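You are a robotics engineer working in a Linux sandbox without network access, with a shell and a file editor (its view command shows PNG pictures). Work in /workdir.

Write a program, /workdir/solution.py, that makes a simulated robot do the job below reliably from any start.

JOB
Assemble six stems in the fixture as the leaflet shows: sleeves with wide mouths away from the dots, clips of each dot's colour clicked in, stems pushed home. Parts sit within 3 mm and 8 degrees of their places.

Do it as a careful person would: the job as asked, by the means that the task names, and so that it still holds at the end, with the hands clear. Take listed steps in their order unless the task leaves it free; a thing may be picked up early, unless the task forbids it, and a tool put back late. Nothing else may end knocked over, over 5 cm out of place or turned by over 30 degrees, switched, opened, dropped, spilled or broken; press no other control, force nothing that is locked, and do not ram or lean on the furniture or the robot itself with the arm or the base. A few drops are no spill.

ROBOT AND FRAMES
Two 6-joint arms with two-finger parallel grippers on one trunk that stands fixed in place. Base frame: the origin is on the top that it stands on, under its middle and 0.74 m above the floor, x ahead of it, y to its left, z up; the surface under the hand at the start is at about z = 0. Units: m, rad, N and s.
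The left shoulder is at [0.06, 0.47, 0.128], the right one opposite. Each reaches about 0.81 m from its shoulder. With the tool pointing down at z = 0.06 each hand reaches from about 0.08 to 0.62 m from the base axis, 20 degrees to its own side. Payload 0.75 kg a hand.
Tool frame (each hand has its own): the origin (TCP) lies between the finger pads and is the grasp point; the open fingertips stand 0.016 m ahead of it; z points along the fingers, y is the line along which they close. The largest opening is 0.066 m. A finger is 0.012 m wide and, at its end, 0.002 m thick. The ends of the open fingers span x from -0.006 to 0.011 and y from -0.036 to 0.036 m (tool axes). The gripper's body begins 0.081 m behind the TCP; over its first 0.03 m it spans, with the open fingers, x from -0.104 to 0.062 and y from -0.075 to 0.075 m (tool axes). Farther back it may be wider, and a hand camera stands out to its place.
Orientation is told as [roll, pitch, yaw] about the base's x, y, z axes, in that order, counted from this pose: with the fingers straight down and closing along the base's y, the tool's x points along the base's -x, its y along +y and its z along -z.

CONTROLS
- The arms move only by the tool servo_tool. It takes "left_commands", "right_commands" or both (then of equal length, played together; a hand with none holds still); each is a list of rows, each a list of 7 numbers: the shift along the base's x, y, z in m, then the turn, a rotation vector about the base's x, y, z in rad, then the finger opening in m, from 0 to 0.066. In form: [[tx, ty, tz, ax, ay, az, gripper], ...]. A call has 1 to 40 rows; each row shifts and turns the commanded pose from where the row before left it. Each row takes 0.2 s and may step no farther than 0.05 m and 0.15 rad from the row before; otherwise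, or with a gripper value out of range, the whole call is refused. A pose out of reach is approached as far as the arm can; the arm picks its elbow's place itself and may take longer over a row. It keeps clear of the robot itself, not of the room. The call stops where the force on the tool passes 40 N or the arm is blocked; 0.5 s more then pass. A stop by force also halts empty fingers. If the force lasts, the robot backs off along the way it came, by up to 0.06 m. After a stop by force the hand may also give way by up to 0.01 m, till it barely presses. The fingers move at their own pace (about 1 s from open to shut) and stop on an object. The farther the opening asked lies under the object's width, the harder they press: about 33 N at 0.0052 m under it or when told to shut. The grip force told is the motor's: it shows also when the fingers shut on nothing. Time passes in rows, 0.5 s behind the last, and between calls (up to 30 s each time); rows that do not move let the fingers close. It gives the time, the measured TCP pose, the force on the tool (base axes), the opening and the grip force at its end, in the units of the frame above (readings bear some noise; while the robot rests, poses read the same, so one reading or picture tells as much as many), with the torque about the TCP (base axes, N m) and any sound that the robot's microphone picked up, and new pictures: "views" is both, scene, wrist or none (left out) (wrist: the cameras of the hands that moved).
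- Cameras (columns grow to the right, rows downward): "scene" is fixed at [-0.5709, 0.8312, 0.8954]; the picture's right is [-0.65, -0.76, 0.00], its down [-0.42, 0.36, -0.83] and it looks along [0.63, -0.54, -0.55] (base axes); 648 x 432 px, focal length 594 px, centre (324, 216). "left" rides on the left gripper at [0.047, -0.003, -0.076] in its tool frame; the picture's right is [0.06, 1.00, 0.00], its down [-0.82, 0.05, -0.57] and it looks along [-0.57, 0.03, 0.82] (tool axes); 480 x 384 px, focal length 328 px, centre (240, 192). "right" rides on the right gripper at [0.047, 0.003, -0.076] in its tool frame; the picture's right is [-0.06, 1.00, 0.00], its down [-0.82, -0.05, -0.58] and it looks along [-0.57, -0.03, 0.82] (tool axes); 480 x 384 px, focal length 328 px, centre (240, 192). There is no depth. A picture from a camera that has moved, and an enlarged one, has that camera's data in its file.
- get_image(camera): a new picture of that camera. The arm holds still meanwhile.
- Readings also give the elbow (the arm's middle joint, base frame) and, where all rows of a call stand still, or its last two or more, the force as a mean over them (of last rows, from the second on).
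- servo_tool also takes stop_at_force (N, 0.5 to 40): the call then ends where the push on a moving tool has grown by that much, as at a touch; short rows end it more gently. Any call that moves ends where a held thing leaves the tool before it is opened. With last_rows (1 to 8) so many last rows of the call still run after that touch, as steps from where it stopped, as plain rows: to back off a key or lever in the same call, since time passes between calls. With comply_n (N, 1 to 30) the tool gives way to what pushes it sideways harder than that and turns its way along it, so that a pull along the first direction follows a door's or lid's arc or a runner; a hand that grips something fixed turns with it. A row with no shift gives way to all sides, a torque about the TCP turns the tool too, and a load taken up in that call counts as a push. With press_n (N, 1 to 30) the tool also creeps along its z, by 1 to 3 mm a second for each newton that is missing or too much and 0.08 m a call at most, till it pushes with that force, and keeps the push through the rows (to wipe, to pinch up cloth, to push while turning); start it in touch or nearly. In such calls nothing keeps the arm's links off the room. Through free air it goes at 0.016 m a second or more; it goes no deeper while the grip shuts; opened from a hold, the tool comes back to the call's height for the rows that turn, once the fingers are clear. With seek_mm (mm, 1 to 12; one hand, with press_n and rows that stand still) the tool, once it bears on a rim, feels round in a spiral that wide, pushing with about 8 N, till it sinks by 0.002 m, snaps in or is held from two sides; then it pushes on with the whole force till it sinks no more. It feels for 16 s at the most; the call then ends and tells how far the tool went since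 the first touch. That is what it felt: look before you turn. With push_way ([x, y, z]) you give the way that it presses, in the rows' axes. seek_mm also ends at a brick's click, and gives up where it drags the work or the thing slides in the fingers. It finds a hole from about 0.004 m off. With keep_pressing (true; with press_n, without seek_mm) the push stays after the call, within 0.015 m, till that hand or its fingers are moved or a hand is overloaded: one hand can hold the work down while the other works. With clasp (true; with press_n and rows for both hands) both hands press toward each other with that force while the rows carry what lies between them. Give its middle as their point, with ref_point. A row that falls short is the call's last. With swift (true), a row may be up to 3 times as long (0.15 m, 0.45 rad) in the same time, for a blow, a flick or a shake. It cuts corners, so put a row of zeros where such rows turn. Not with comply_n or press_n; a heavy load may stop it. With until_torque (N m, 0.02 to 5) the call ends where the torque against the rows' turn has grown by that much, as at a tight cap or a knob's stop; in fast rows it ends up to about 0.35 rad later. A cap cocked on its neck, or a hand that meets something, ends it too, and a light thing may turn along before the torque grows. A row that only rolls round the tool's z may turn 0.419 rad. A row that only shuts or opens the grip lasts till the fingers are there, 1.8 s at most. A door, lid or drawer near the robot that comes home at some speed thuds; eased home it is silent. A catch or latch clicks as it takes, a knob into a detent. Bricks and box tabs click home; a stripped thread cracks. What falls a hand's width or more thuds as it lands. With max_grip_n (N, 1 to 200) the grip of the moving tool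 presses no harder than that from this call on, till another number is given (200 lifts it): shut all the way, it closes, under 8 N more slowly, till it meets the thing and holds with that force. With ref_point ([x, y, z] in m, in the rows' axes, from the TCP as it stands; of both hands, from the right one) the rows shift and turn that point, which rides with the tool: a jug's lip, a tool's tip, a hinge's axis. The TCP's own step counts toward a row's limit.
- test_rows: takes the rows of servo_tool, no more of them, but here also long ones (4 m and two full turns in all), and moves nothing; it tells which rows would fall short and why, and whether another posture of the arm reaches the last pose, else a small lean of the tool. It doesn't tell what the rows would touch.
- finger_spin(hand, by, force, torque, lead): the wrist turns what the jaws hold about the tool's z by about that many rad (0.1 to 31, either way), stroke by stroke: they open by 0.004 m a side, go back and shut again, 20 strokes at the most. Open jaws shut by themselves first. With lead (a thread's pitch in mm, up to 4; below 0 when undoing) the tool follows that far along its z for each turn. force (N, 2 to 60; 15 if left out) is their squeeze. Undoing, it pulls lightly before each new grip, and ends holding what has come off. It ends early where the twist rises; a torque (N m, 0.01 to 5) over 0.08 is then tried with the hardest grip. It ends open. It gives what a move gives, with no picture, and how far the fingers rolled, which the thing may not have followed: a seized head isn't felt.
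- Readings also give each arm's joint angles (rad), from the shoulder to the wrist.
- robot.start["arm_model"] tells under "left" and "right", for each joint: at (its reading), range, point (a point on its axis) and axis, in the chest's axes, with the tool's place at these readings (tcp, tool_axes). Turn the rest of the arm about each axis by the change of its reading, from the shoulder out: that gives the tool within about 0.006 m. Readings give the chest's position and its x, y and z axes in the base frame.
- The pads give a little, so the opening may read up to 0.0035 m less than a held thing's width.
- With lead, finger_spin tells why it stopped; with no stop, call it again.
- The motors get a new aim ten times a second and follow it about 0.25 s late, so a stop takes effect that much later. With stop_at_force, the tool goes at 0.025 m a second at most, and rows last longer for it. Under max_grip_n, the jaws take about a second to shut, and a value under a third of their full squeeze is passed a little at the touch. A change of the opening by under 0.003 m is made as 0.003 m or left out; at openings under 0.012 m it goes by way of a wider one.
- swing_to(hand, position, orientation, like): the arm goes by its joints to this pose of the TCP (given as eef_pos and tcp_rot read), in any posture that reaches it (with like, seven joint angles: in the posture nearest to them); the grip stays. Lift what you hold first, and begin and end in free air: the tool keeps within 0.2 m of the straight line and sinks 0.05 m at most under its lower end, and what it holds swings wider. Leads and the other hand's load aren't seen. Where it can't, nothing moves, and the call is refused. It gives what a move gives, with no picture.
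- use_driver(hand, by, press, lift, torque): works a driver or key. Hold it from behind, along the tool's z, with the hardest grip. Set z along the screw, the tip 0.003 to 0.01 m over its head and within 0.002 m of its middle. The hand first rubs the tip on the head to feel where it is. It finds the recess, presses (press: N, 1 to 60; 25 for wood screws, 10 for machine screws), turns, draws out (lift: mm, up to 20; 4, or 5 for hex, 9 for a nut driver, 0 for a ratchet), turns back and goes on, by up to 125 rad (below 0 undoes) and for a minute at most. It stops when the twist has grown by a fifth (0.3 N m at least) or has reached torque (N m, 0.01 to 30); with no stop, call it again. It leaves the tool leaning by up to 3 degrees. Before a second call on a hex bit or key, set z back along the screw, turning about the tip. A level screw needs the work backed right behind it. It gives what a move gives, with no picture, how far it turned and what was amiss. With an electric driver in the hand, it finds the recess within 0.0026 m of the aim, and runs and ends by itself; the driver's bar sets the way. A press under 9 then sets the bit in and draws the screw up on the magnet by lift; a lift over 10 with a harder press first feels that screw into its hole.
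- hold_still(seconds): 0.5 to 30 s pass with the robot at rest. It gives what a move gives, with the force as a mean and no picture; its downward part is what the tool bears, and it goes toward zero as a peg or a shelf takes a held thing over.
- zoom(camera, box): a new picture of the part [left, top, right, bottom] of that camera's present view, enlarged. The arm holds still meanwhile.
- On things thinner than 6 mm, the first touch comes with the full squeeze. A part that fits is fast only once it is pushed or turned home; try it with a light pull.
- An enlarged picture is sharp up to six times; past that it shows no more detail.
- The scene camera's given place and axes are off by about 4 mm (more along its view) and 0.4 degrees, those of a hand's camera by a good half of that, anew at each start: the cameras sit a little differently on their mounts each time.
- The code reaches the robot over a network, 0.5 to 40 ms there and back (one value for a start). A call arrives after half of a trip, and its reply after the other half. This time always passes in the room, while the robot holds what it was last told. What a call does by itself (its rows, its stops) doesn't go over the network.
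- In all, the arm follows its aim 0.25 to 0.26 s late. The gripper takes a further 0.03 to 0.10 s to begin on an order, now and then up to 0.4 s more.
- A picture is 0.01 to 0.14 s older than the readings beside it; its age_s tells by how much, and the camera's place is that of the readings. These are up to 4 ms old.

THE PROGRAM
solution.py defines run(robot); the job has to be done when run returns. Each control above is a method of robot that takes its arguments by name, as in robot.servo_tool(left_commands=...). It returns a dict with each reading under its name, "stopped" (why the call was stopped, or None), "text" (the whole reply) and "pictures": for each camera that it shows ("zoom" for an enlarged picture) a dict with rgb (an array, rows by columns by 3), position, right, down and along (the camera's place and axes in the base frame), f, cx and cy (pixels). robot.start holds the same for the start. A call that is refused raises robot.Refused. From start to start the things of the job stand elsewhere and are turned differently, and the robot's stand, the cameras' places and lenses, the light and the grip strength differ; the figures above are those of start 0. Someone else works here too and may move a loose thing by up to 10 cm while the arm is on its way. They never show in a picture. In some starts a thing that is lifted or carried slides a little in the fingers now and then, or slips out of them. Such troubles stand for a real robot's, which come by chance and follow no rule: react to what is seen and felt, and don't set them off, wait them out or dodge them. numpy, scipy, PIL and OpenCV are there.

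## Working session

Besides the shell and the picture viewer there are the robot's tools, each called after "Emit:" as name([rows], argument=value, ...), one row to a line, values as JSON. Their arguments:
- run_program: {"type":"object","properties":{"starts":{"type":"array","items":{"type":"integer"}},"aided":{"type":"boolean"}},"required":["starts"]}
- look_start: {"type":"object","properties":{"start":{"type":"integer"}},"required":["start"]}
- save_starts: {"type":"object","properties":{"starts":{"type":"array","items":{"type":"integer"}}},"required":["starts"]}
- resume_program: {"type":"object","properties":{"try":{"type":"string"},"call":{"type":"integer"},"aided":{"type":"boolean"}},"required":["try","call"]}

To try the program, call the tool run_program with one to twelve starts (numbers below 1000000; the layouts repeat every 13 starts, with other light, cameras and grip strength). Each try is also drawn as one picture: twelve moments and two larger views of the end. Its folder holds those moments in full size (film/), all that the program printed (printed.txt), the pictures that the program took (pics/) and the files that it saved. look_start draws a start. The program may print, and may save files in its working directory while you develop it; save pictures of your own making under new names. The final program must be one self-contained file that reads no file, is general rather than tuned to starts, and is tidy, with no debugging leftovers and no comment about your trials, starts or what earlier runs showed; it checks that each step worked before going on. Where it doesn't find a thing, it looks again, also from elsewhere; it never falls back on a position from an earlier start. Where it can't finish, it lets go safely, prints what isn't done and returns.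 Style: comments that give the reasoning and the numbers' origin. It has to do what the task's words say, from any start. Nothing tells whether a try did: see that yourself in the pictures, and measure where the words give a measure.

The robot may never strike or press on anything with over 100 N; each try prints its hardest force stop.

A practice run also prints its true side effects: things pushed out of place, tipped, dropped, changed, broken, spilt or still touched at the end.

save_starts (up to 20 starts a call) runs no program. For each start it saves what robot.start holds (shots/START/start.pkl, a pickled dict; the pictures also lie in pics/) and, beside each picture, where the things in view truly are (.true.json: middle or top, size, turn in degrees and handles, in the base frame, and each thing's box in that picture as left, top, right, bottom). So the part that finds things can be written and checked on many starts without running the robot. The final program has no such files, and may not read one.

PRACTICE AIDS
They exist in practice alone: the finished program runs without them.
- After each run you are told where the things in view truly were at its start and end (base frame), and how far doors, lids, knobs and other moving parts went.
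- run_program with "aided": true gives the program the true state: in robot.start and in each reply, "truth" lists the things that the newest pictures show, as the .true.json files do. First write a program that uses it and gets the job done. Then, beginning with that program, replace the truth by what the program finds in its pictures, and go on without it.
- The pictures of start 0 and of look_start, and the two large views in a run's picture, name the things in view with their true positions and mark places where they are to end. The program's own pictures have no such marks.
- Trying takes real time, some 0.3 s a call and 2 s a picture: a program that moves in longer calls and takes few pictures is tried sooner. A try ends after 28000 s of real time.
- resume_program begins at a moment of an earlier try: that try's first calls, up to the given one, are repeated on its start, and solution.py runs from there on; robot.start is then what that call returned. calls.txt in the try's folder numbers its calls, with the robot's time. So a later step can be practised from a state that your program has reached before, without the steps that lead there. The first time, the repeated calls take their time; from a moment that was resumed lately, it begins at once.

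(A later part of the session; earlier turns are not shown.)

Emit:
run_program(starts=[138,140,141,142,143,144,145,146,147,148,149,150], aided=true)

```text
start 138: the program ran to its end; ended at 1269 s after 865 calls; force stops 0; side effects: none; picture: runs/049_start138/film.png
truly, at the start (base frame, m): large grey sleeve middle [0.124, -0.052, 0.013], turned -92.0 degrees; thick orange stem middle [0.063, 0.259, 0.006], turned 161.0 degrees; large grey sleeve middle [0.513, -0.407, 0.013], turned 169.0 degrees; thick orange stem middle [0.483, 0.341, 0.006], turned 94.0 degrees; large grey sleeve middle [0.233, -0.137, 0.013], turned 1.0 degrees; thick orange stem middle [0.258, 0.307, 0.006], turned 86.0 degrees; large grey sleeve middle [0.412, -0.296, 0.013], turned -10.0 degrees; thick orange stem middle [0.352, 0.381, 0.006], turned -80.0 degrees; large grey sleeve middle [0.365, -0.172, 0.013], turned 132.0 degrees; thick orange stem middle [0.242, 0.121, 0.006], turned -167.0 degrees; large grey sleeve middle [-0.014, -0.213, 0.013], turned -111.0 degrees; thick orange stem middle [0.421, 0.289, 0.006], turned -90.0 degrees; red clip middle [0.206, -0.198, 0.02], turned -87.0 degrees; blue clip middle [0.21, -0.274, 0.02], turned -87.0 degrees; green clip middle [0.214, -0.35, 0.02], turned -87.0 degrees; green clip middle [0.216, -0.388, 0.02], turned -87.0 degrees
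truly, at the end (base frame, m): large grey sleeve middle [0.244, 0.001, 0.043], turned -90.0 degrees; thick orange stem middle [0.293, -0.031, 0.04], turned -90.0 degrees; large grey sleeve middle [0.34, 0.001, 0.043], turned -90.0 degrees; thick orange stem middle [0.244, -0.031, 0.04], turned -90.0 degrees; large grey sleeve middle [0.195, 0.001, 0.043], turned -90.0 degrees; thick orange stem middle [0.435, -0.031, 0.04], turned -90.0 degrees; large grey sleeve middle [0.292, 0.001, 0.043], turned -90.0 degrees; thick orange stem middle [0.34, -0.031, 0.04], turned -90.0 degrees; large grey sleeve middle [0.387, 0.001, 0.043], turned -90.0 degrees; thick orange stem middle [0.194, -0.031, 0.04], turned -90.0 degrees; large grey sleeve middle [0.435, 0.001, 0.043], turned -90.0 degrees; thick orange stem middle [0.387, -0.031, 0.04], turned -90.0 degrees; red clip middle [0.435, -0.002, 0.055], turned -90.0 degrees; blue clip middle [0.34, -0.002, 0.055], turned -90.0 degrees; green clip middle [0.292, -0.002, 0.055], turned -91.0 degrees; blue clip middle [0.244, -0.002, 0.055], turned -90.0 degrees
Bay 3: the right arm did not get there.
Bay 6: the stem is stuck.
Bay 6: the sleeve does not sit in its cradle.
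All six stems are assembled.

start 140: the program ran to its end; ended at 1185 s after 810 calls; force stops 0; side effects: none; picture: runs/049_start140/film.png
truly, at the start (base frame, m): large grey sleeve middle [0.437, -0.165, 0.013], turned 161.0 degrees; thick orange stem middle [0.165, 0.208, 0.006], turned -171.0 degrees; large grey sleeve middle [0.443, -0.481, 0.013], turned 164.0 degrees; thick orange stem middle [0.18, 0.32, 0.006], turned -170.0 degrees; large grey sleeve middle [0.577, -0.33, 0.013], turned 145.0 degrees; thick orange stem middle [0.352, 0.216, 0.006], turned -88.0 degrees; large grey sleeve middle [0.332, -0.372, 0.013], turned -23.0 degrees; thick orange stem middle [0.61, 0.337, 0.006], turned -61.0 degrees; large grey sleeve middle [0.378, -0.253, 0.013], turned -3.0 degrees; thick orange stem middle [0.425, 0.277, 0.006], turned -79.0 degrees; large grey sleeve middle [0.259, -0.463, 0.013], turned -7.0 degrees; thick orange stem middle [0.491, 0.27, 0.006], turned -87.0 degrees; red clip middle [0.155, -0.206, 0.02], turned -80.0 degrees; clip board middle [0.171, -0.3, 0.008], turned -80.0 degrees; cordless inspection lamp middle [0.101, 0.739, 0.238], turned -145.0 degrees
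truly, at the end (base frame, m): large grey sleeve middle [0.245, 0.001, 0.043], turned -90.0 degrees; thick orange stem middle [0.486, -0.031, 0.04], turned -90.0 degrees; large grey sleeve middle [0.294, 0.001, 0.043], turned -90.0 degrees; thick orange stem middle [0.245, -0.031, 0.04], turned -90.0 degrees; large grey sleeve middle [0.389, 0.001, 0.043], turned -90.0 degrees; thick orange stem middle [0.437, -0.031, 0.04], turned -91.0 degrees; large grey sleeve middle [0.485, 0.001, 0.043], turned -90.0 degrees; thick orange stem middle [0.388, -0.031, 0.04], turned -92.0 degrees; large grey sleeve middle [0.437, 0.001, 0.043], turned -90.0 degrees; thick orange stem middle [0.294, -0.031, 0.04], turned -90.0 degrees; large grey sleeve middle [0.341, 0.001, 0.043], turned -90.0 degrees; thick orange stem middle [0.342, -0.031, 0.04], turned -90.0 degrees; red clip middle [0.485, -0.002, 0.055], turned -91.0 degrees; blue clip middle [0.294, -0.002, 0.055], turned -88.0 degrees; green clip middle [0.437, -0.002, 0.055], turned -90.0 degrees; blue clip middle [0.389, -0.002, 0.055], turned -93.0 degrees
All six stems are assembled.

start 141: the program crashed; ended at 1100 s after 770 calls; force stops 0; side effects: sb stem1 is still touched; picture: runs/049_start141/film.png
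truly, at the start (base frame, m): large grey sleeve middle [0.286, -0.317, 0.013], turned -89.0 degrees; thick orange stem middle [0.12, 0.106, 0.006], turned -109.0 degrees; large grey sleeve middle [0.424, -0.494, 0.013], turned 14.0 degrees; thick orange stem middle [0.139, 0.348, 0.006], turned -1.0 degrees; large grey sleeve middle [0.314, -0.17, 0.013], turned 106.0 degrees; thick orange stem middle [0.298, 0.337, 0.006], turned -89.0 degrees; large grey sleeve middle [0.412, -0.265, 0.013], turned -111.0 degrees; thick orange stem middle [0.376, 0.203, 0.006], turned -83.0 degrees; large grey sleeve middle [0.112, -0.124, 0.013], turned -170.0 degrees; thick orange stem middle [0.489, 0.347, 0.006], turned -96.0 degrees; large grey sleeve middle [0.538, -0.355, 0.013], turned -140.0 degrees; thick orange stem middle [0.439, 0.307, 0.006], turned -91.0 degrees; clip board middle [0.202, -0.318, 0.008], turned -89.0 degrees
truly, at the end (base frame, m): large grey sleeve middle [0.34, 0.001, 0.043], turned -90.0 degrees; thick orange stem middle [0.195, -0.031, 0.04], turned -90.0 degrees; large grey sleeve middle [0.244, 0.001, 0.043], turned -90.0 degrees; thick orange stem middle [0.22, 0.345, 0.006], turned 59.0 degrees; large grey sleeve middle [0.387, 0.001, 0.043], turned -90.0 degrees; thick orange stem middle [0.292, -0.031, 0.04], turned -90.0 degrees; large grey sleeve middle [0.291, 0.001, 0.043], turned -90.0 degrees; thick orange stem middle [0.244, -0.031, 0.04], turned -90.0 degrees; large grey sleeve middle [0.195, 0.001, 0.043], turned -90.0 degrees; thick orange stem middle [0.388, -0.031, 0.04], turned -90.0 degrees; large grey sleeve middle [0.435, 0.002, 0.043], turned -90.0 degrees; thick orange stem middle [0.34, -0.031, 0.04], turned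 -90.0 degrees; red clip middle [0.435, -0.001, 0.055], turned -90.0 degrees; blue clip middle [0.34, -0.002, 0.055], turned -90.0 degrees; green clip middle [0.387, -0.002, 0.055], turned -89.0 degrees; blue clip middle [0.244, -0.002, 0.055], turned -90.0 degrees
Traceback (most recent call last):
  File "solution.py", line 2066, in run
    try: main(Spy(robot))
         ~~~~^^^^^^^^^^^^
  File "solution.py", line 1928, in run
    Job(robot).run()
    ~~~~~~~~~~~~~~^^
  File "solution.py", line 2033, in g
    r = f(*a, **k)
  File "solution.py", line 1919, in run
    self.attempt(goal, bay)
    ~~~~~~~~~~~~^^^^^^^^^^^
  File "solution.py", line 2033, in g
    r = f(*a, **k)
  File "solution.py", line 1895, in attempt
    steps[bay.lacks()[0]](bay)
    ~~~~~~~~~~~~~~~~~~~~~^^^^^
  File "solution.py", line 1806, in fit_stem
    self.thread(bay)
    ~~~~~~~~~~~^^^^^
  File "solution.py", line 1814, in thread
    arm = self.fetch(STEM, [shift(z=20) @ stem_at(70), stem_at(-90)])
  File "solution.py", line 1640, in fetch
    self.put_down(arm, self.holds[arm.load.kind.name])
    ~~~~~~~~~~~~~^^^^^^^^^^^^^^^^^^^^^^^^^^^^^^^^^^^^^
  File "solution.py", line 1622, in put_down
    self.let_go(arm, 30)
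    ~~~~~~~~~~~^^^^^^^^^
  File "solution.py", line 1676, in let_go
    arm.relax()
    ~~~~~~~~~^^
  File "solution.py", line 897, in relax
    self._send(split(self._chain(self.q)[1] @ -self.lead, 25))
    ~~~~~~~~~~^^^^^^^^^^^^^^^^^^^^^^^^^^^^^^^^^^^^^^^^^^^^^^^^
  File "solution.py", line 858, in _send
    self.lead = self.lead + np.linalg.solve(self._chain(self.q)[1], np.sum(steps, 0))
                            ~~~~~~~~~~~~~~~^^^^^^^^^^^^^^^^^^^^^^^^^^^^^^^^^^^^^^^^^^
ValueError: solve: Input operand 1 does not have enough dimensions (has 0, gufunc core with signature (m,m),(m,n)->(m,n) requires 2)

start 142: the program ran to its end; ended at 1211 s after 830 calls; force stops 0; side effects: none; picture: runs/049_start142/film.png
truly, at the start (base frame, m): large grey sleeve middle [0.16, 0.09, 0.013], turned 22.0 degrees; thick orange stem middle [0.232, 0.296, 0.006], turned -92.0 degrees; thick orange stem middle [0.286, 0.333, 0.006], turned -87.0 degrees; large grey sleeve middle [0.442, -0.167, 0.013], turned 39.0 degrees; thick orange stem middle [0.131, 0.272, 0.006], turned -109.0 degrees; large grey sleeve middle [0.382, -0.389, 0.013], turned 80.0 degrees; thick orange stem middle [0.342, 0.347, 0.006], turned -94.0 degrees; large grey sleeve middle [0.515, -0.35, 0.013], turned 2.0 degrees; thick orange stem middle [0.419, 0.236, 0.006], turned -90.0 degrees; large grey sleeve middle [0.479, -0.439, 0.013], turned -148.0 degrees; thick orange stem middle [0.55, 0.423, 0.006], turned -7.0 degrees; red clip middle [0.118, -0.14, 0.02], turned -73.0 degrees; blue clip middle [0.14, -0.213, 0.02], turned -73.0 degrees; green clip middle [0.163, -0.285, 0.02], turned -73.0 degrees; blue clip middle [0.152, -0.249, 0.02], turned -73.0 degrees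; green clip middle [0.174, -0.322, 0.02], turned -73.0 degrees
truly, at the end (base frame, m): large grey sleeve middle [0.245, 0.001, 0.043], turned -90.0 degrees; thick orange stem middle [0.244, -0.031, 0.04], turned -90.0 degrees; large grey sleeve middle [0.485, 0.001, 0.043], turned -90.0 degrees; thick orange stem middle [0.294, -0.031, 0.04], turned -90.0 degrees; large grey sleeve middle [0.293, 0.001, 0.043], turned -90.0 degrees; thick orange stem middle [0.484, -0.031, 0.04], turned -90.0 degrees; large grey sleeve middle [0.437, 0.001, 0.043], turned -90.0 degrees; thick orange stem middle [0.437, -0.031, 0.04], turned -91.0 degrees; large grey sleeve middle [0.389, 0.001, 0.043], turned -90.0 degrees; thick orange stem middle [0.341, -0.031, 0.04], turned -90.0 degrees; large grey sleeve middle [0.341, 0.001, 0.043], turned -90.0 degrees; thick orange stem middle [0.39, -0.031, 0.04], turned -90.0 degrees; red clip middle [0.245, -0.002, 0.055], turned -92.0 degrees; blue clip middle [0.389, -0.002, 0.055], turned -91.0 degrees; green clip middle [0.437, -0.002, 0.055], turned -91.0 degrees; blue clip middle [0.293, -0.002, 0.055], turned -91.0 degrees
All six stems are assembled.

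start 143: the program ran to its end; ended at 16 s after 7 calls; force stops 0; side effects: none; picture: runs/049_start143/film.png
truly, at the start (base frame, m): large grey sleeve middle [0.15, -0.043, 0.013], turned -97.0 degrees; thick orange stem middle [0.12, 0.244, 0.006], turned -117.0 degrees; large grey sleeve middle [0.324, -0.347, 0.013], turned 94.0 degrees; thick orange stem middle [0.29, 0.396, 0.006], turned -93.0 degrees; large grey sleeve middle [0.423, -0.181, 0.013], turned 158.0 degrees; thick orange stem middle [0.339, 0.298, 0.006], turned -86.0 degrees; large grey sleeve middle [0.091, -0.27, 0.013], turned 151.0 degrees; thick orange stem middle [0.387, 0.274, 0.006], turned -94.0 degrees; large grey sleeve middle [0.515, -0.309, 0.013], turned -99.0 degrees; thick orange stem middle [0.432, 0.308, 0.006], turned -90.0 degrees; large grey sleeve middle [0.434, -0.407, 0.013], turned -80.0 degrees; thick orange stem middle [0.557, 0.338, 0.006], turned 38.0 degrees; red clip middle [0.255, -0.164, 0.02], turned -93.0 degrees; blue clip middle [0.251, -0.24, 0.02], turned -93.0 degrees; green clip middle [0.247, -0.316, 0.02], turned -93.0 degrees; blue clip middle [0.249, -0.278, 0.02], turned -93.0 degrees
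truly, at the end (base frame, m): large grey sleeve middle [0.15, -0.043, 0.013], turned -97.0 degrees; thick orange stem middle [0.12, 0.244, 0.006], turned -117.0 degrees; large grey sleeve middle [0.324, -0.347, 0.013], turned 94.0 degrees; thick orange stem middle [0.29, 0.396, 0.006], turned -93.0 degrees; large grey sleeve middle [0.423, -0.181, 0.013], turned 158.0 degrees; thick orange stem middle [0.339, 0.298, 0.006], turned -86.0 degrees; large grey sleeve middle [0.091, -0.27, 0.013], turned 151.0 degrees; thick orange stem middle [0.387, 0.274, 0.006], turned -94.0 degrees; large grey sleeve middle [0.515, -0.309, 0.013], turned -99.0 degrees; thick orange stem middle [0.432, 0.308, 0.006], turned -90.0 degrees; large grey sleeve middle [0.434, -0.407, 0.013], turned -80.0 degrees; thick orange stem middle [0.557, 0.338, 0.006], turned 38.0 degrees; red clip middle [0.255, -0.164, 0.02], turned -93.0 degrees; red clip middle [0.253, -0.202, 0.02], turned -93.0 degrees; clip board middle [0.25, -0.259, 0.008], turned -93.0 degrees; cordless inspection lamp middle [0.1, 0.739, 0.238], turned -145.0 degrees
Giving up: the right camera does not make out the fixture.
Not done: the sleeve in bay 1, the clip in bay 1, the stem in bay 1, the sleeve in bay 2, the clip in bay 2, the stem in bay 2, the sleeve in bay 3, the clip in bay 3, the stem in bay 3, the sleeve in bay 4, the clip in bay 4, the stem in bay 4, the sleeve in bay 5, the clip in bay 5, the stem in bay 5, the sleeve in bay 6, the clip in bay 6, the stem in bay 6.

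start 144: the program ran to its end; ended at 1235 s after 857 calls; force stops 0; side effects: none; picture: runs/049_start144/film.png
truly, at the start (base frame, m): large grey sleeve middle [0.074, -0.227, 0.013], turned -80.0 degrees; thick orange stem middle [0.154, 0.187, 0.006], turned 85.0 degrees; large grey sleeve middle [0.488, -0.247, 0.013], turned 178.0 degrees; thick orange stem middle [0.256, 0.203, 0.006], turned -73.0 degrees; large grey sleeve middle [0.308, -0.311, 0.013], turned 91.0 degrees; thick orange stem middle [0.324, 0.309, 0.006], turned -88.0 degrees; large grey sleeve middle [0.451, -0.364, 0.013], turned -81.0 degrees; thick orange stem middle [0.372, 0.349, 0.006], turned -86.0 degrees; large grey sleeve middle [0.455, -0.14, 0.013], turned -10.0 degrees; thick orange stem middle [0.42, 0.225, 0.006], turned -92.0 degrees; large grey sleeve middle [0.246, -0.498, 0.013], turned -120.0 degrees; thick orange stem middle [0.598, 0.341, 0.006], turned -114.0 degrees; clip board middle [0.238, -0.279, 0.008], turned -92.0 degrees; leaflet middle [0.634, 0.01, 0.133], turned -89.0 degrees
truly, at the end (base frame, m): large grey sleeve middle [0.485, 0.001, 0.043], turned -90.0 degrees; thick orange stem middle [0.246, -0.031, 0.04], turned -90.0 degrees; large grey sleeve middle [0.342, 0.001, 0.043], turned -90.0 degrees; thick orange stem middle [0.294, -0.031, 0.04], turned -90.0 degrees; large grey sleeve middle [0.436, 0.002, 0.043], turned -90.0 degrees; thick orange stem middle [0.437, -0.03, 0.04], turned -90.0 degrees; large grey sleeve middle [0.39, 0.001, 0.043], turned -90.0 degrees; thick orange stem middle [0.39, -0.031, 0.04], turned -90.0 degrees; large grey sleeve middle [0.245, 0.001, 0.043], turned -90.0 degrees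; thick orange stem middle [0.342, -0.031, 0.04], turned -90.0 degrees; large grey sleeve middle [0.294, 0.001, 0.043], turned -90.0 degrees; thick orange stem middle [0.485, -0.031, 0.04], turned -90.0 degrees; red clip middle [0.485, -0.002, 0.055], turned -89.0 degrees; blue clip middle [0.39, -0.002, 0.055], turned -90.0 degrees; green clip middle [0.342, -0.002, 0.055], turned -91.0 degrees; blue clip middle [0.294, -0.002, 0.055], turned -90.0 degrees
Bay 6: the sleeve does not sit in its cradle.
Bay 6: the sleeve is caught on the posts.
All six stems are assembled.

start 145: the program ran to its end; ended at 1555 s after 1052 calls; force stops 0; side effects: none; picture: runs/049_start145/film.png
truly, at the start (base frame, m): large grey sleeve middle [0.073, -0.16, 0.013], turned 55.0 degrees; thick orange stem middle [0.043, 0.183, 0.006], turned -173.0 degrees; large grey sleeve middle [0.438, -0.38, 0.013], turned 99.0 degrees; thick orange stem middle [0.231, 0.299, 0.006], turned -88.0 degrees; large grey sleeve middle [0.361, -0.236, 0.013], turned 166.0 degrees; thick orange stem middle [0.272, 0.311, 0.006], turned -92.0 degrees; large grey sleeve middle [0.269, -0.23, 0.013], turned -86.0 degrees; thick orange stem middle [0.335, 0.272, 0.006], turned -91.0 degrees; large grey sleeve middle [0.3, -0.131, 0.013], turned 11.0 degrees; thick orange stem middle [0.174, 0.379, 0.006], turned -92.0 degrees; large grey sleeve middle [0.307, -0.378, 0.013], turned 96.0 degrees; thick orange stem middle [0.519, 0.357, 0.006], turned 52.0 degrees; red clip middle [0.208, -0.199, 0.02], turned -91.0 degrees; blue clip middle [0.207, -0.275, 0.02], turned -91.0 degrees; green clip middle [0.206, -0.351, 0.02], turned -91.0 degrees; blue clip middle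 [0.206, -0.313, 0.02], turned -91.0 degrees
truly, at the end (base frame, m): large grey sleeve middle [0.243, 0.001, 0.043], turned -90.0 degrees; thick orange stem middle [0.195, -0.031, 0.04], turned -90.0 degrees; large grey sleeve middle [0.339, 0.001, 0.043], turned -90.0 degrees; thick orange stem middle [0.434, -0.031, 0.04], turned -90.0 degrees; large grey sleeve middle [0.435, 0.001, 0.043], turned -90.0 degrees; thick orange stem middle [0.243, -0.031, 0.04], turned -90.0 degrees; large grey sleeve middle [0.387, 0.001, 0.043], turned -90.0 degrees; thick orange stem middle [0.34, -0.031, 0.04], turned -90.0 degrees; large grey sleeve middle [0.195, 0.001, 0.043], turned -90.0 degrees; thick orange stem middle [0.387, -0.031, 0.04], turned -90.0 degrees; large grey sleeve middle [0.291, 0.001, 0.043], turned -90.0 degrees; thick orange stem middle [0.291, -0.031, 0.04], turned -90.0 degrees; red clip middle [0.195, -0.002, 0.055], turned -90.0 degrees; blue clip middle [0.243, -0.002, 0.055], turned -89.0 degrees; green clip middle [0.291, -0.002, 0.055], turned -91.0 degrees; blue clip middle [0.339, -0.002, 0.055], turned -91.0 degrees
Bay 2: the sleeve does not sit in its cradle.
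Bay 5: the sleeve does not sit in its cradle.
All six stems are assembled.

start 146: the program ran to its end; ended at 1212 s after 835 calls; force stops 0; side effects: none; picture: runs/049_start146/film.png
truly, at the start (base frame, m): large grey sleeve middle [0.507, -0.415, 0.013], turned -106.0 degrees; thick orange stem middle [0.267, 0.216, 0.006], turned -79.0 degrees; large grey sleeve middle [0.285, -0.46, 0.013], turned 99.0 degrees; thick orange stem middle [0.106, 0.294, 0.006], turned -112.0 degrees; large grey sleeve middle [0.368, -0.251, 0.013], turned -110.0 degrees; thick orange stem middle [0.325, 0.276, 0.006], turned -88.0 degrees; large grey sleeve middle [0.409, -0.4, 0.013], turned -53.0 degrees; thick orange stem middle [0.38, 0.224, 0.006], turned -85.0 degrees; large grey sleeve middle [0.638, -0.296, 0.013], turned -16.0 degrees; thick orange stem middle [0.447, 0.331, 0.006], turned -94.0 degrees; large grey sleeve middle [0.444, -0.265, 0.013], turned -91.0 degrees; thick orange stem middle [0.64, 0.337, 0.006], turned -54.0 degrees; red clip middle [0.115, -0.199, 0.02], turned -70.0 degrees; clip board middle [0.147, -0.288, 0.008], turned -70.0 degrees; cordless inspection lamp middle [0.101, 0.739, 0.238], turned -145.0 degrees
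truly, at the end (base frame, m): thick orange stem middle [0.246, -0.031, 0.04], turned -90.0 degrees; thick orange stem middle [0.484, -0.032, 0.04], turned -90.0 degrees; large grey sleeve middle [0.437, 0.001, 0.043], turned -90.0 degrees; thick orange stem middle [0.438, -0.031, 0.04], turned -90.0 degrees; large grey sleeve middle [0.39, 0.001, 0.043], turned -90.0 degrees; thick orange stem middle [0.293, -0.031, 0.04], turned -90.0 degrees; large grey sleeve middle [0.485, 0.001, 0.043], turned -90.0 degrees; thick orange stem middle [0.342, -0.031, 0.04], turned -90.0 degrees; thick orange stem middle [0.39, -0.031, 0.04], turned -90.0 degrees; green clip middle [0.437, -0.002, 0.055], turned -91.0 degrees; red clip middle [0.485, -0.002, 0.055], turned -91.0 degrees; clip board middle [0.147, -0.289, 0.008], turned -70.0 degrees; cordless inspection lamp middle [0.101, 0.739, 0.238], turned -145.0 degrees
All six stems are assembled.

start 147: the program ran to its end; ended at 1251 s after 860 calls; force stops 0; side effects: none; picture: runs/049_start147/film.png
truly, at the start (base frame, m): large grey sleeve middle [0.272, -0.191, 0.013], turned -84.0 degrees; thick orange stem middle [0.206, 0.293, 0.006], turned -91.0 degrees; large grey sleeve middle [0.0, -0.272, 0.013], turned 98.0 degrees; thick orange stem middle [0.245, 0.305, 0.006], turned -90.0 degrees; large grey sleeve middle [0.494, -0.407, 0.013], turned 162.0 degrees; thick orange stem middle [0.097, 0.195, 0.006], turned 130.0 degrees; large grey sleeve middle [0.405, -0.497, 0.013], turned -14.0 degrees; thick orange stem middle [0.312, 0.252, 0.006], turned -93.0 degrees; large grey sleeve middle [0.389, -0.231, 0.013], turned -32.0 degrees; thick orange stem middle [0.374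, 0.32, 0.006], turned -95.0 degrees; large grey sleeve middle [0.294, -0.335, 0.013], turned 179.0 degrees; thick orange stem middle [0.483, 0.374, 0.006], turned 114.0 degrees; red clip middle [0.183, -0.178, 0.02], turned -93.0 degrees; blue clip middle [0.179, -0.253, 0.02], turned -93.0 degrees; green clip middle [0.175, -0.329, 0.02], turned -93.0 degrees; blue clip middle [0.177, -0.291, 0.02], turned -93.0 degrees
truly, at the end (base frame, m): large grey sleeve middle [0.388, 0.001, 0.043], turned -90.0 degrees; thick orange stem middle [0.435, -0.031, 0.04], turned -91.0 degrees; large grey sleeve middle [0.436, 0.001, 0.043], turned -90.0 degrees; thick orange stem middle [0.195, -0.031, 0.04], turned -90.0 degrees; large grey sleeve middle [0.292, 0.001, 0.043], turned -90.0 degrees; thick orange stem middle [0.243, -0.031, 0.04], turned -90.0 degrees; large grey sleeve middle [0.244, 0.001, 0.043], turned -90.0 degrees; thick orange stem middle [0.389, -0.031, 0.04], turned -90.0 degrees; large grey sleeve middle [0.34, 0.001, 0.043], turned -90.0 degrees; thick orange stem middle [0.339, -0.031, 0.04], turned -90.0 degrees; large grey sleeve middle [0.195, 0.001, 0.043], turned -90.0 degrees; thick orange stem middle [0.291, -0.031, 0.04], turned -90.0 degrees; red clip middle [0.436, -0.002, 0.055], turned -91.0 degrees; blue clip middle [0.34, -0.002, 0.055], turned -92.0 degrees; green clip middle [0.292, -0.002, 0.055], turned -91.0 degrees; blue clip middle [0.244, -0.002, 0.055], turned -91.0 degrees
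All six stems are assembled.

start 148: the program ran to its end; ended at 1124 s after 783 calls; force stops 0; side effects: none; picture: runs/049_start148/film.png
truly, at the start (base frame, m): large grey sleeve middle [0.366, -0.23, 0.013], turned -104.0 degrees; thick orange stem middle [0.153, 0.221, 0.006], turned -61.0 degrees; large grey sleeve middle [0.311, -0.489, 0.013], turned 24.0 degrees; thick orange stem middle [0.271, 0.249, 0.006], turned -100.0 degrees; large grey sleeve middle [0.263, -0.361, 0.013], turned 73.0 degrees; thick orange stem middle [0.551, 0.349, 0.006], turned 43.0 degrees; large grey sleeve middle [0.333, -0.357, 0.013], turned -93.0 degrees; thick orange stem middle [0.335, 0.223, 0.006], turned -96.0 degrees; large grey sleeve middle [0.458, -0.407, 0.013], turned 95.0 degrees; thick orange stem middle [0.391, 0.304, 0.006], turned -87.0 degrees; large grey sleeve middle [0.498, -0.278, 0.013], turned 176.0 degrees; thick orange stem middle [0.43, 0.306, 0.006], turned -90.0 degrees; red clip middle [0.18, -0.201, 0.02], turned -100.0 degrees; clip board middle [0.17, -0.258, 0.008], turned -100.0 degrees; cordless inspection lamp middle [0.05, 0.739, 0.238], turned -145.0 degrees
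truly, at the end (base frame, m): large grey sleeve middle [0.388, 0.001, 0.043], turned -90.0 degrees; thick orange stem middle [0.437, -0.031, 0.04], turned -90.0 degrees; large grey sleeve middle [0.196, 0.001, 0.043], turned -90.0 degrees; thick orange stem middle [0.196, -0.031, 0.04], turned -90.0 degrees; large grey sleeve middle [0.243, 0.001, 0.043], turned -90.0 degrees; thick orange stem middle [0.242, -0.031, 0.04], turned -90.0 degrees; large grey sleeve middle [0.339, 0.001, 0.043], turned -90.0 degrees; thick orange stem middle [0.388, -0.031, 0.04], turned -90.0 degrees; large grey sleeve middle [0.291, 0.002, 0.043], turned -90.0 degrees; thick orange stem middle [0.339, -0.031, 0.04], turned -91.0 degrees; large grey sleeve middle [0.435, 0.001, 0.043], turned -90.0 degrees; thick orange stem middle [0.291, -0.031, 0.04], turned -90.0 degrees; red clip middle [0.196, -0.002, 0.055], turned -89.0 degrees; green clip middle [0.388, -0.002, 0.055], turned -93.0 degrees; blue clip middle [0.243, -0.002, 0.055], turned -86.0 degrees; green clip middle [0.291, -0.001, 0.055], turned -89.0 degrees
All six stems are assembled.

start 149: the program ran to its end; ended at 1253 s after 869 calls; force stops 0; side effects: none; picture: runs/049_start149/film.png
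truly, at the start (base frame, m): large grey sleeve middle [0.097, -0.259, 0.013], turned -104.0 degrees; thick orange stem middle [0.121, 0.318, 0.006], turned -147.0 degrees; large grey sleeve middle [0.241, -0.484, 0.013], turned 41.0 degrees; thick orange stem middle [0.143, 0.177, 0.006], turned 8.0 degrees; large grey sleeve middle [0.084, -0.012, 0.013], turned -95.0 degrees; thick orange stem middle [0.29, 0.297, 0.006], turned -91.0 degrees; large grey sleeve middle [0.327, -0.377, 0.013], turned 5.0 degrees; thick orange stem middle [0.34, 0.246, 0.006], turned -83.0 degrees; large grey sleeve middle [0.6, -0.348, 0.013], turned 52.0 degrees; thick orange stem middle [0.385, 0.297, 0.006], turned -89.0 degrees; large grey sleeve middle [0.419, -0.268, 0.013], turned 85.0 degrees; thick orange stem middle [0.453, 0.244, 0.006], turned -90.0 degrees; clip board middle [0.215, -0.249, 0.008], turned -88.0 degrees
truly, at the end (base frame, m): large grey sleeve middle [0.435, 0.002, 0.043], turned -90.0 degrees; thick orange stem middle [0.435, -0.031, 0.04], turned -90.0 degrees; large grey sleeve middle [0.291, 0.001, 0.043], turned -90.0 degrees; thick orange stem middle [0.387, -0.031, 0.04], turned -90.0 degrees; large grey sleeve middle [0.195, 0.001, 0.043], turned -90.0 degrees; thick orange stem middle [0.195, -0.031, 0.04], turned -90.0 degrees; large grey sleeve middle [0.387, 0.002, 0.043], turned -90.0 degrees; thick orange stem middle [0.291, -0.031, 0.04], turned -90.0 degrees; large grey sleeve middle [0.243, 0.001, 0.043], turned -90.0 degrees; thick orange stem middle [0.339, -0.031, 0.04], turned -90.0 degrees; large grey sleeve middle [0.339, 0.001, 0.043], turned -90.0 degrees; thick orange stem middle [0.243, -0.031, 0.04], turned -90.0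 degrees; red clip middle [0.195, -0.002, 0.055], turned -91.0 degrees; green clip middle [0.387, -0.001, 0.055], turned -92.0 degrees; blue clip middle [0.243, -0.002, 0.055], turned -91.0 degrees; red clip middle [0.435, -0.001, 0.055], turned -92.0 degrees
Bay 1: the sleeve is caught on the posts.
Bay 1: the sleeve is caught on the posts.
All six stems are assembled.

start 150: the program ran to its end; ended at 1157 s after 830 calls; force stops 0; side effects: none; picture: runs/049_start150/film.png
truly, at the start (base frame, m): large grey sleeve middle [0.34, -0.191, 0.013], turned -87.0 degrees; thick orange stem middle [0.214, 0.333, 0.006], turned -96.0 degrees; large grey sleeve middle [0.303, -0.414, 0.013], turned 54.0 degrees; thick orange stem middle [0.147, 0.191, 0.006], turned -97.0 degrees; large grey sleeve middle [0.426, -0.428, 0.013], turned 1.0 degrees; thick orange stem middle [0.291, 0.358, 0.006], turned -86.0 degrees; large grey sleeve middle [-0.004, -0.236, 0.013], turned 74.0 degrees; thick orange stem middle [0.34, 0.399, 0.006], turned -94.0 degrees; large grey sleeve middle [0.432, -0.166, 0.013], turned -64.0 degrees; thick orange stem middle [0.385, 0.297, 0.006], turned -89.0 degrees; large grey sleeve middle [0.473, -0.281, 0.013], turned -168.0 degrees; thick orange stem middle [0.489, 0.413, 0.006], turned -91.0 degrees; red clip middle [0.207, -0.243, 0.02], turned -96.0 degrees; clip board middle [0.201, -0.3, 0.008], turned -96.0 degrees; cordless inspection lamp middle [0.05, 0.739, 0.238], turned -145.0 degrees
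truly, at the end (base frame, m): large grey sleeve middle [0.387, 0.001, 0.043], turned -90.0 degrees; thick orange stem middle [0.436, -0.031, 0.04], turned -90.0 degrees; large grey sleeve middle [0.292, 0.001, 0.043], turned -90.0 degrees; thick orange stem middle [0.194, -0.031, 0.04], turned -90.0 degrees; large grey sleeve middle [0.244, 0.001, 0.043], turned -90.0 degrees; thick orange stem middle [0.388, -0.031, 0.04], turned -90.0 degrees; large grey sleeve middle [0.436, 0.001, 0.043], turned -90.0 degrees; thick orange stem middle [0.291, -0.031, 0.04], turned -90.0 degrees; large grey sleeve middle [0.195, 0.001, 0.043], turned -90.0 degrees; thick orange stem middle [0.339, -0.031, 0.04], turned -90.0 degrees; large grey sleeve middle [0.339, 0.001, 0.043], turned -90.0 degrees; thick orange stem middle [0.244, -0.031, 0.04], turned -90.0 degrees; red clip middle [0.436, -0.002, 0.055], turned -91.0 degrees; blue clip middle [0.339, -0.002, 0.055], turned -89.0 degrees; green clip middle [0.387, -0.002, 0.055], turned -91.0 degrees; blue clip middle [0.244, -0.002, 0.055], turned -90.0 degrees
All six stems are assembled.
```

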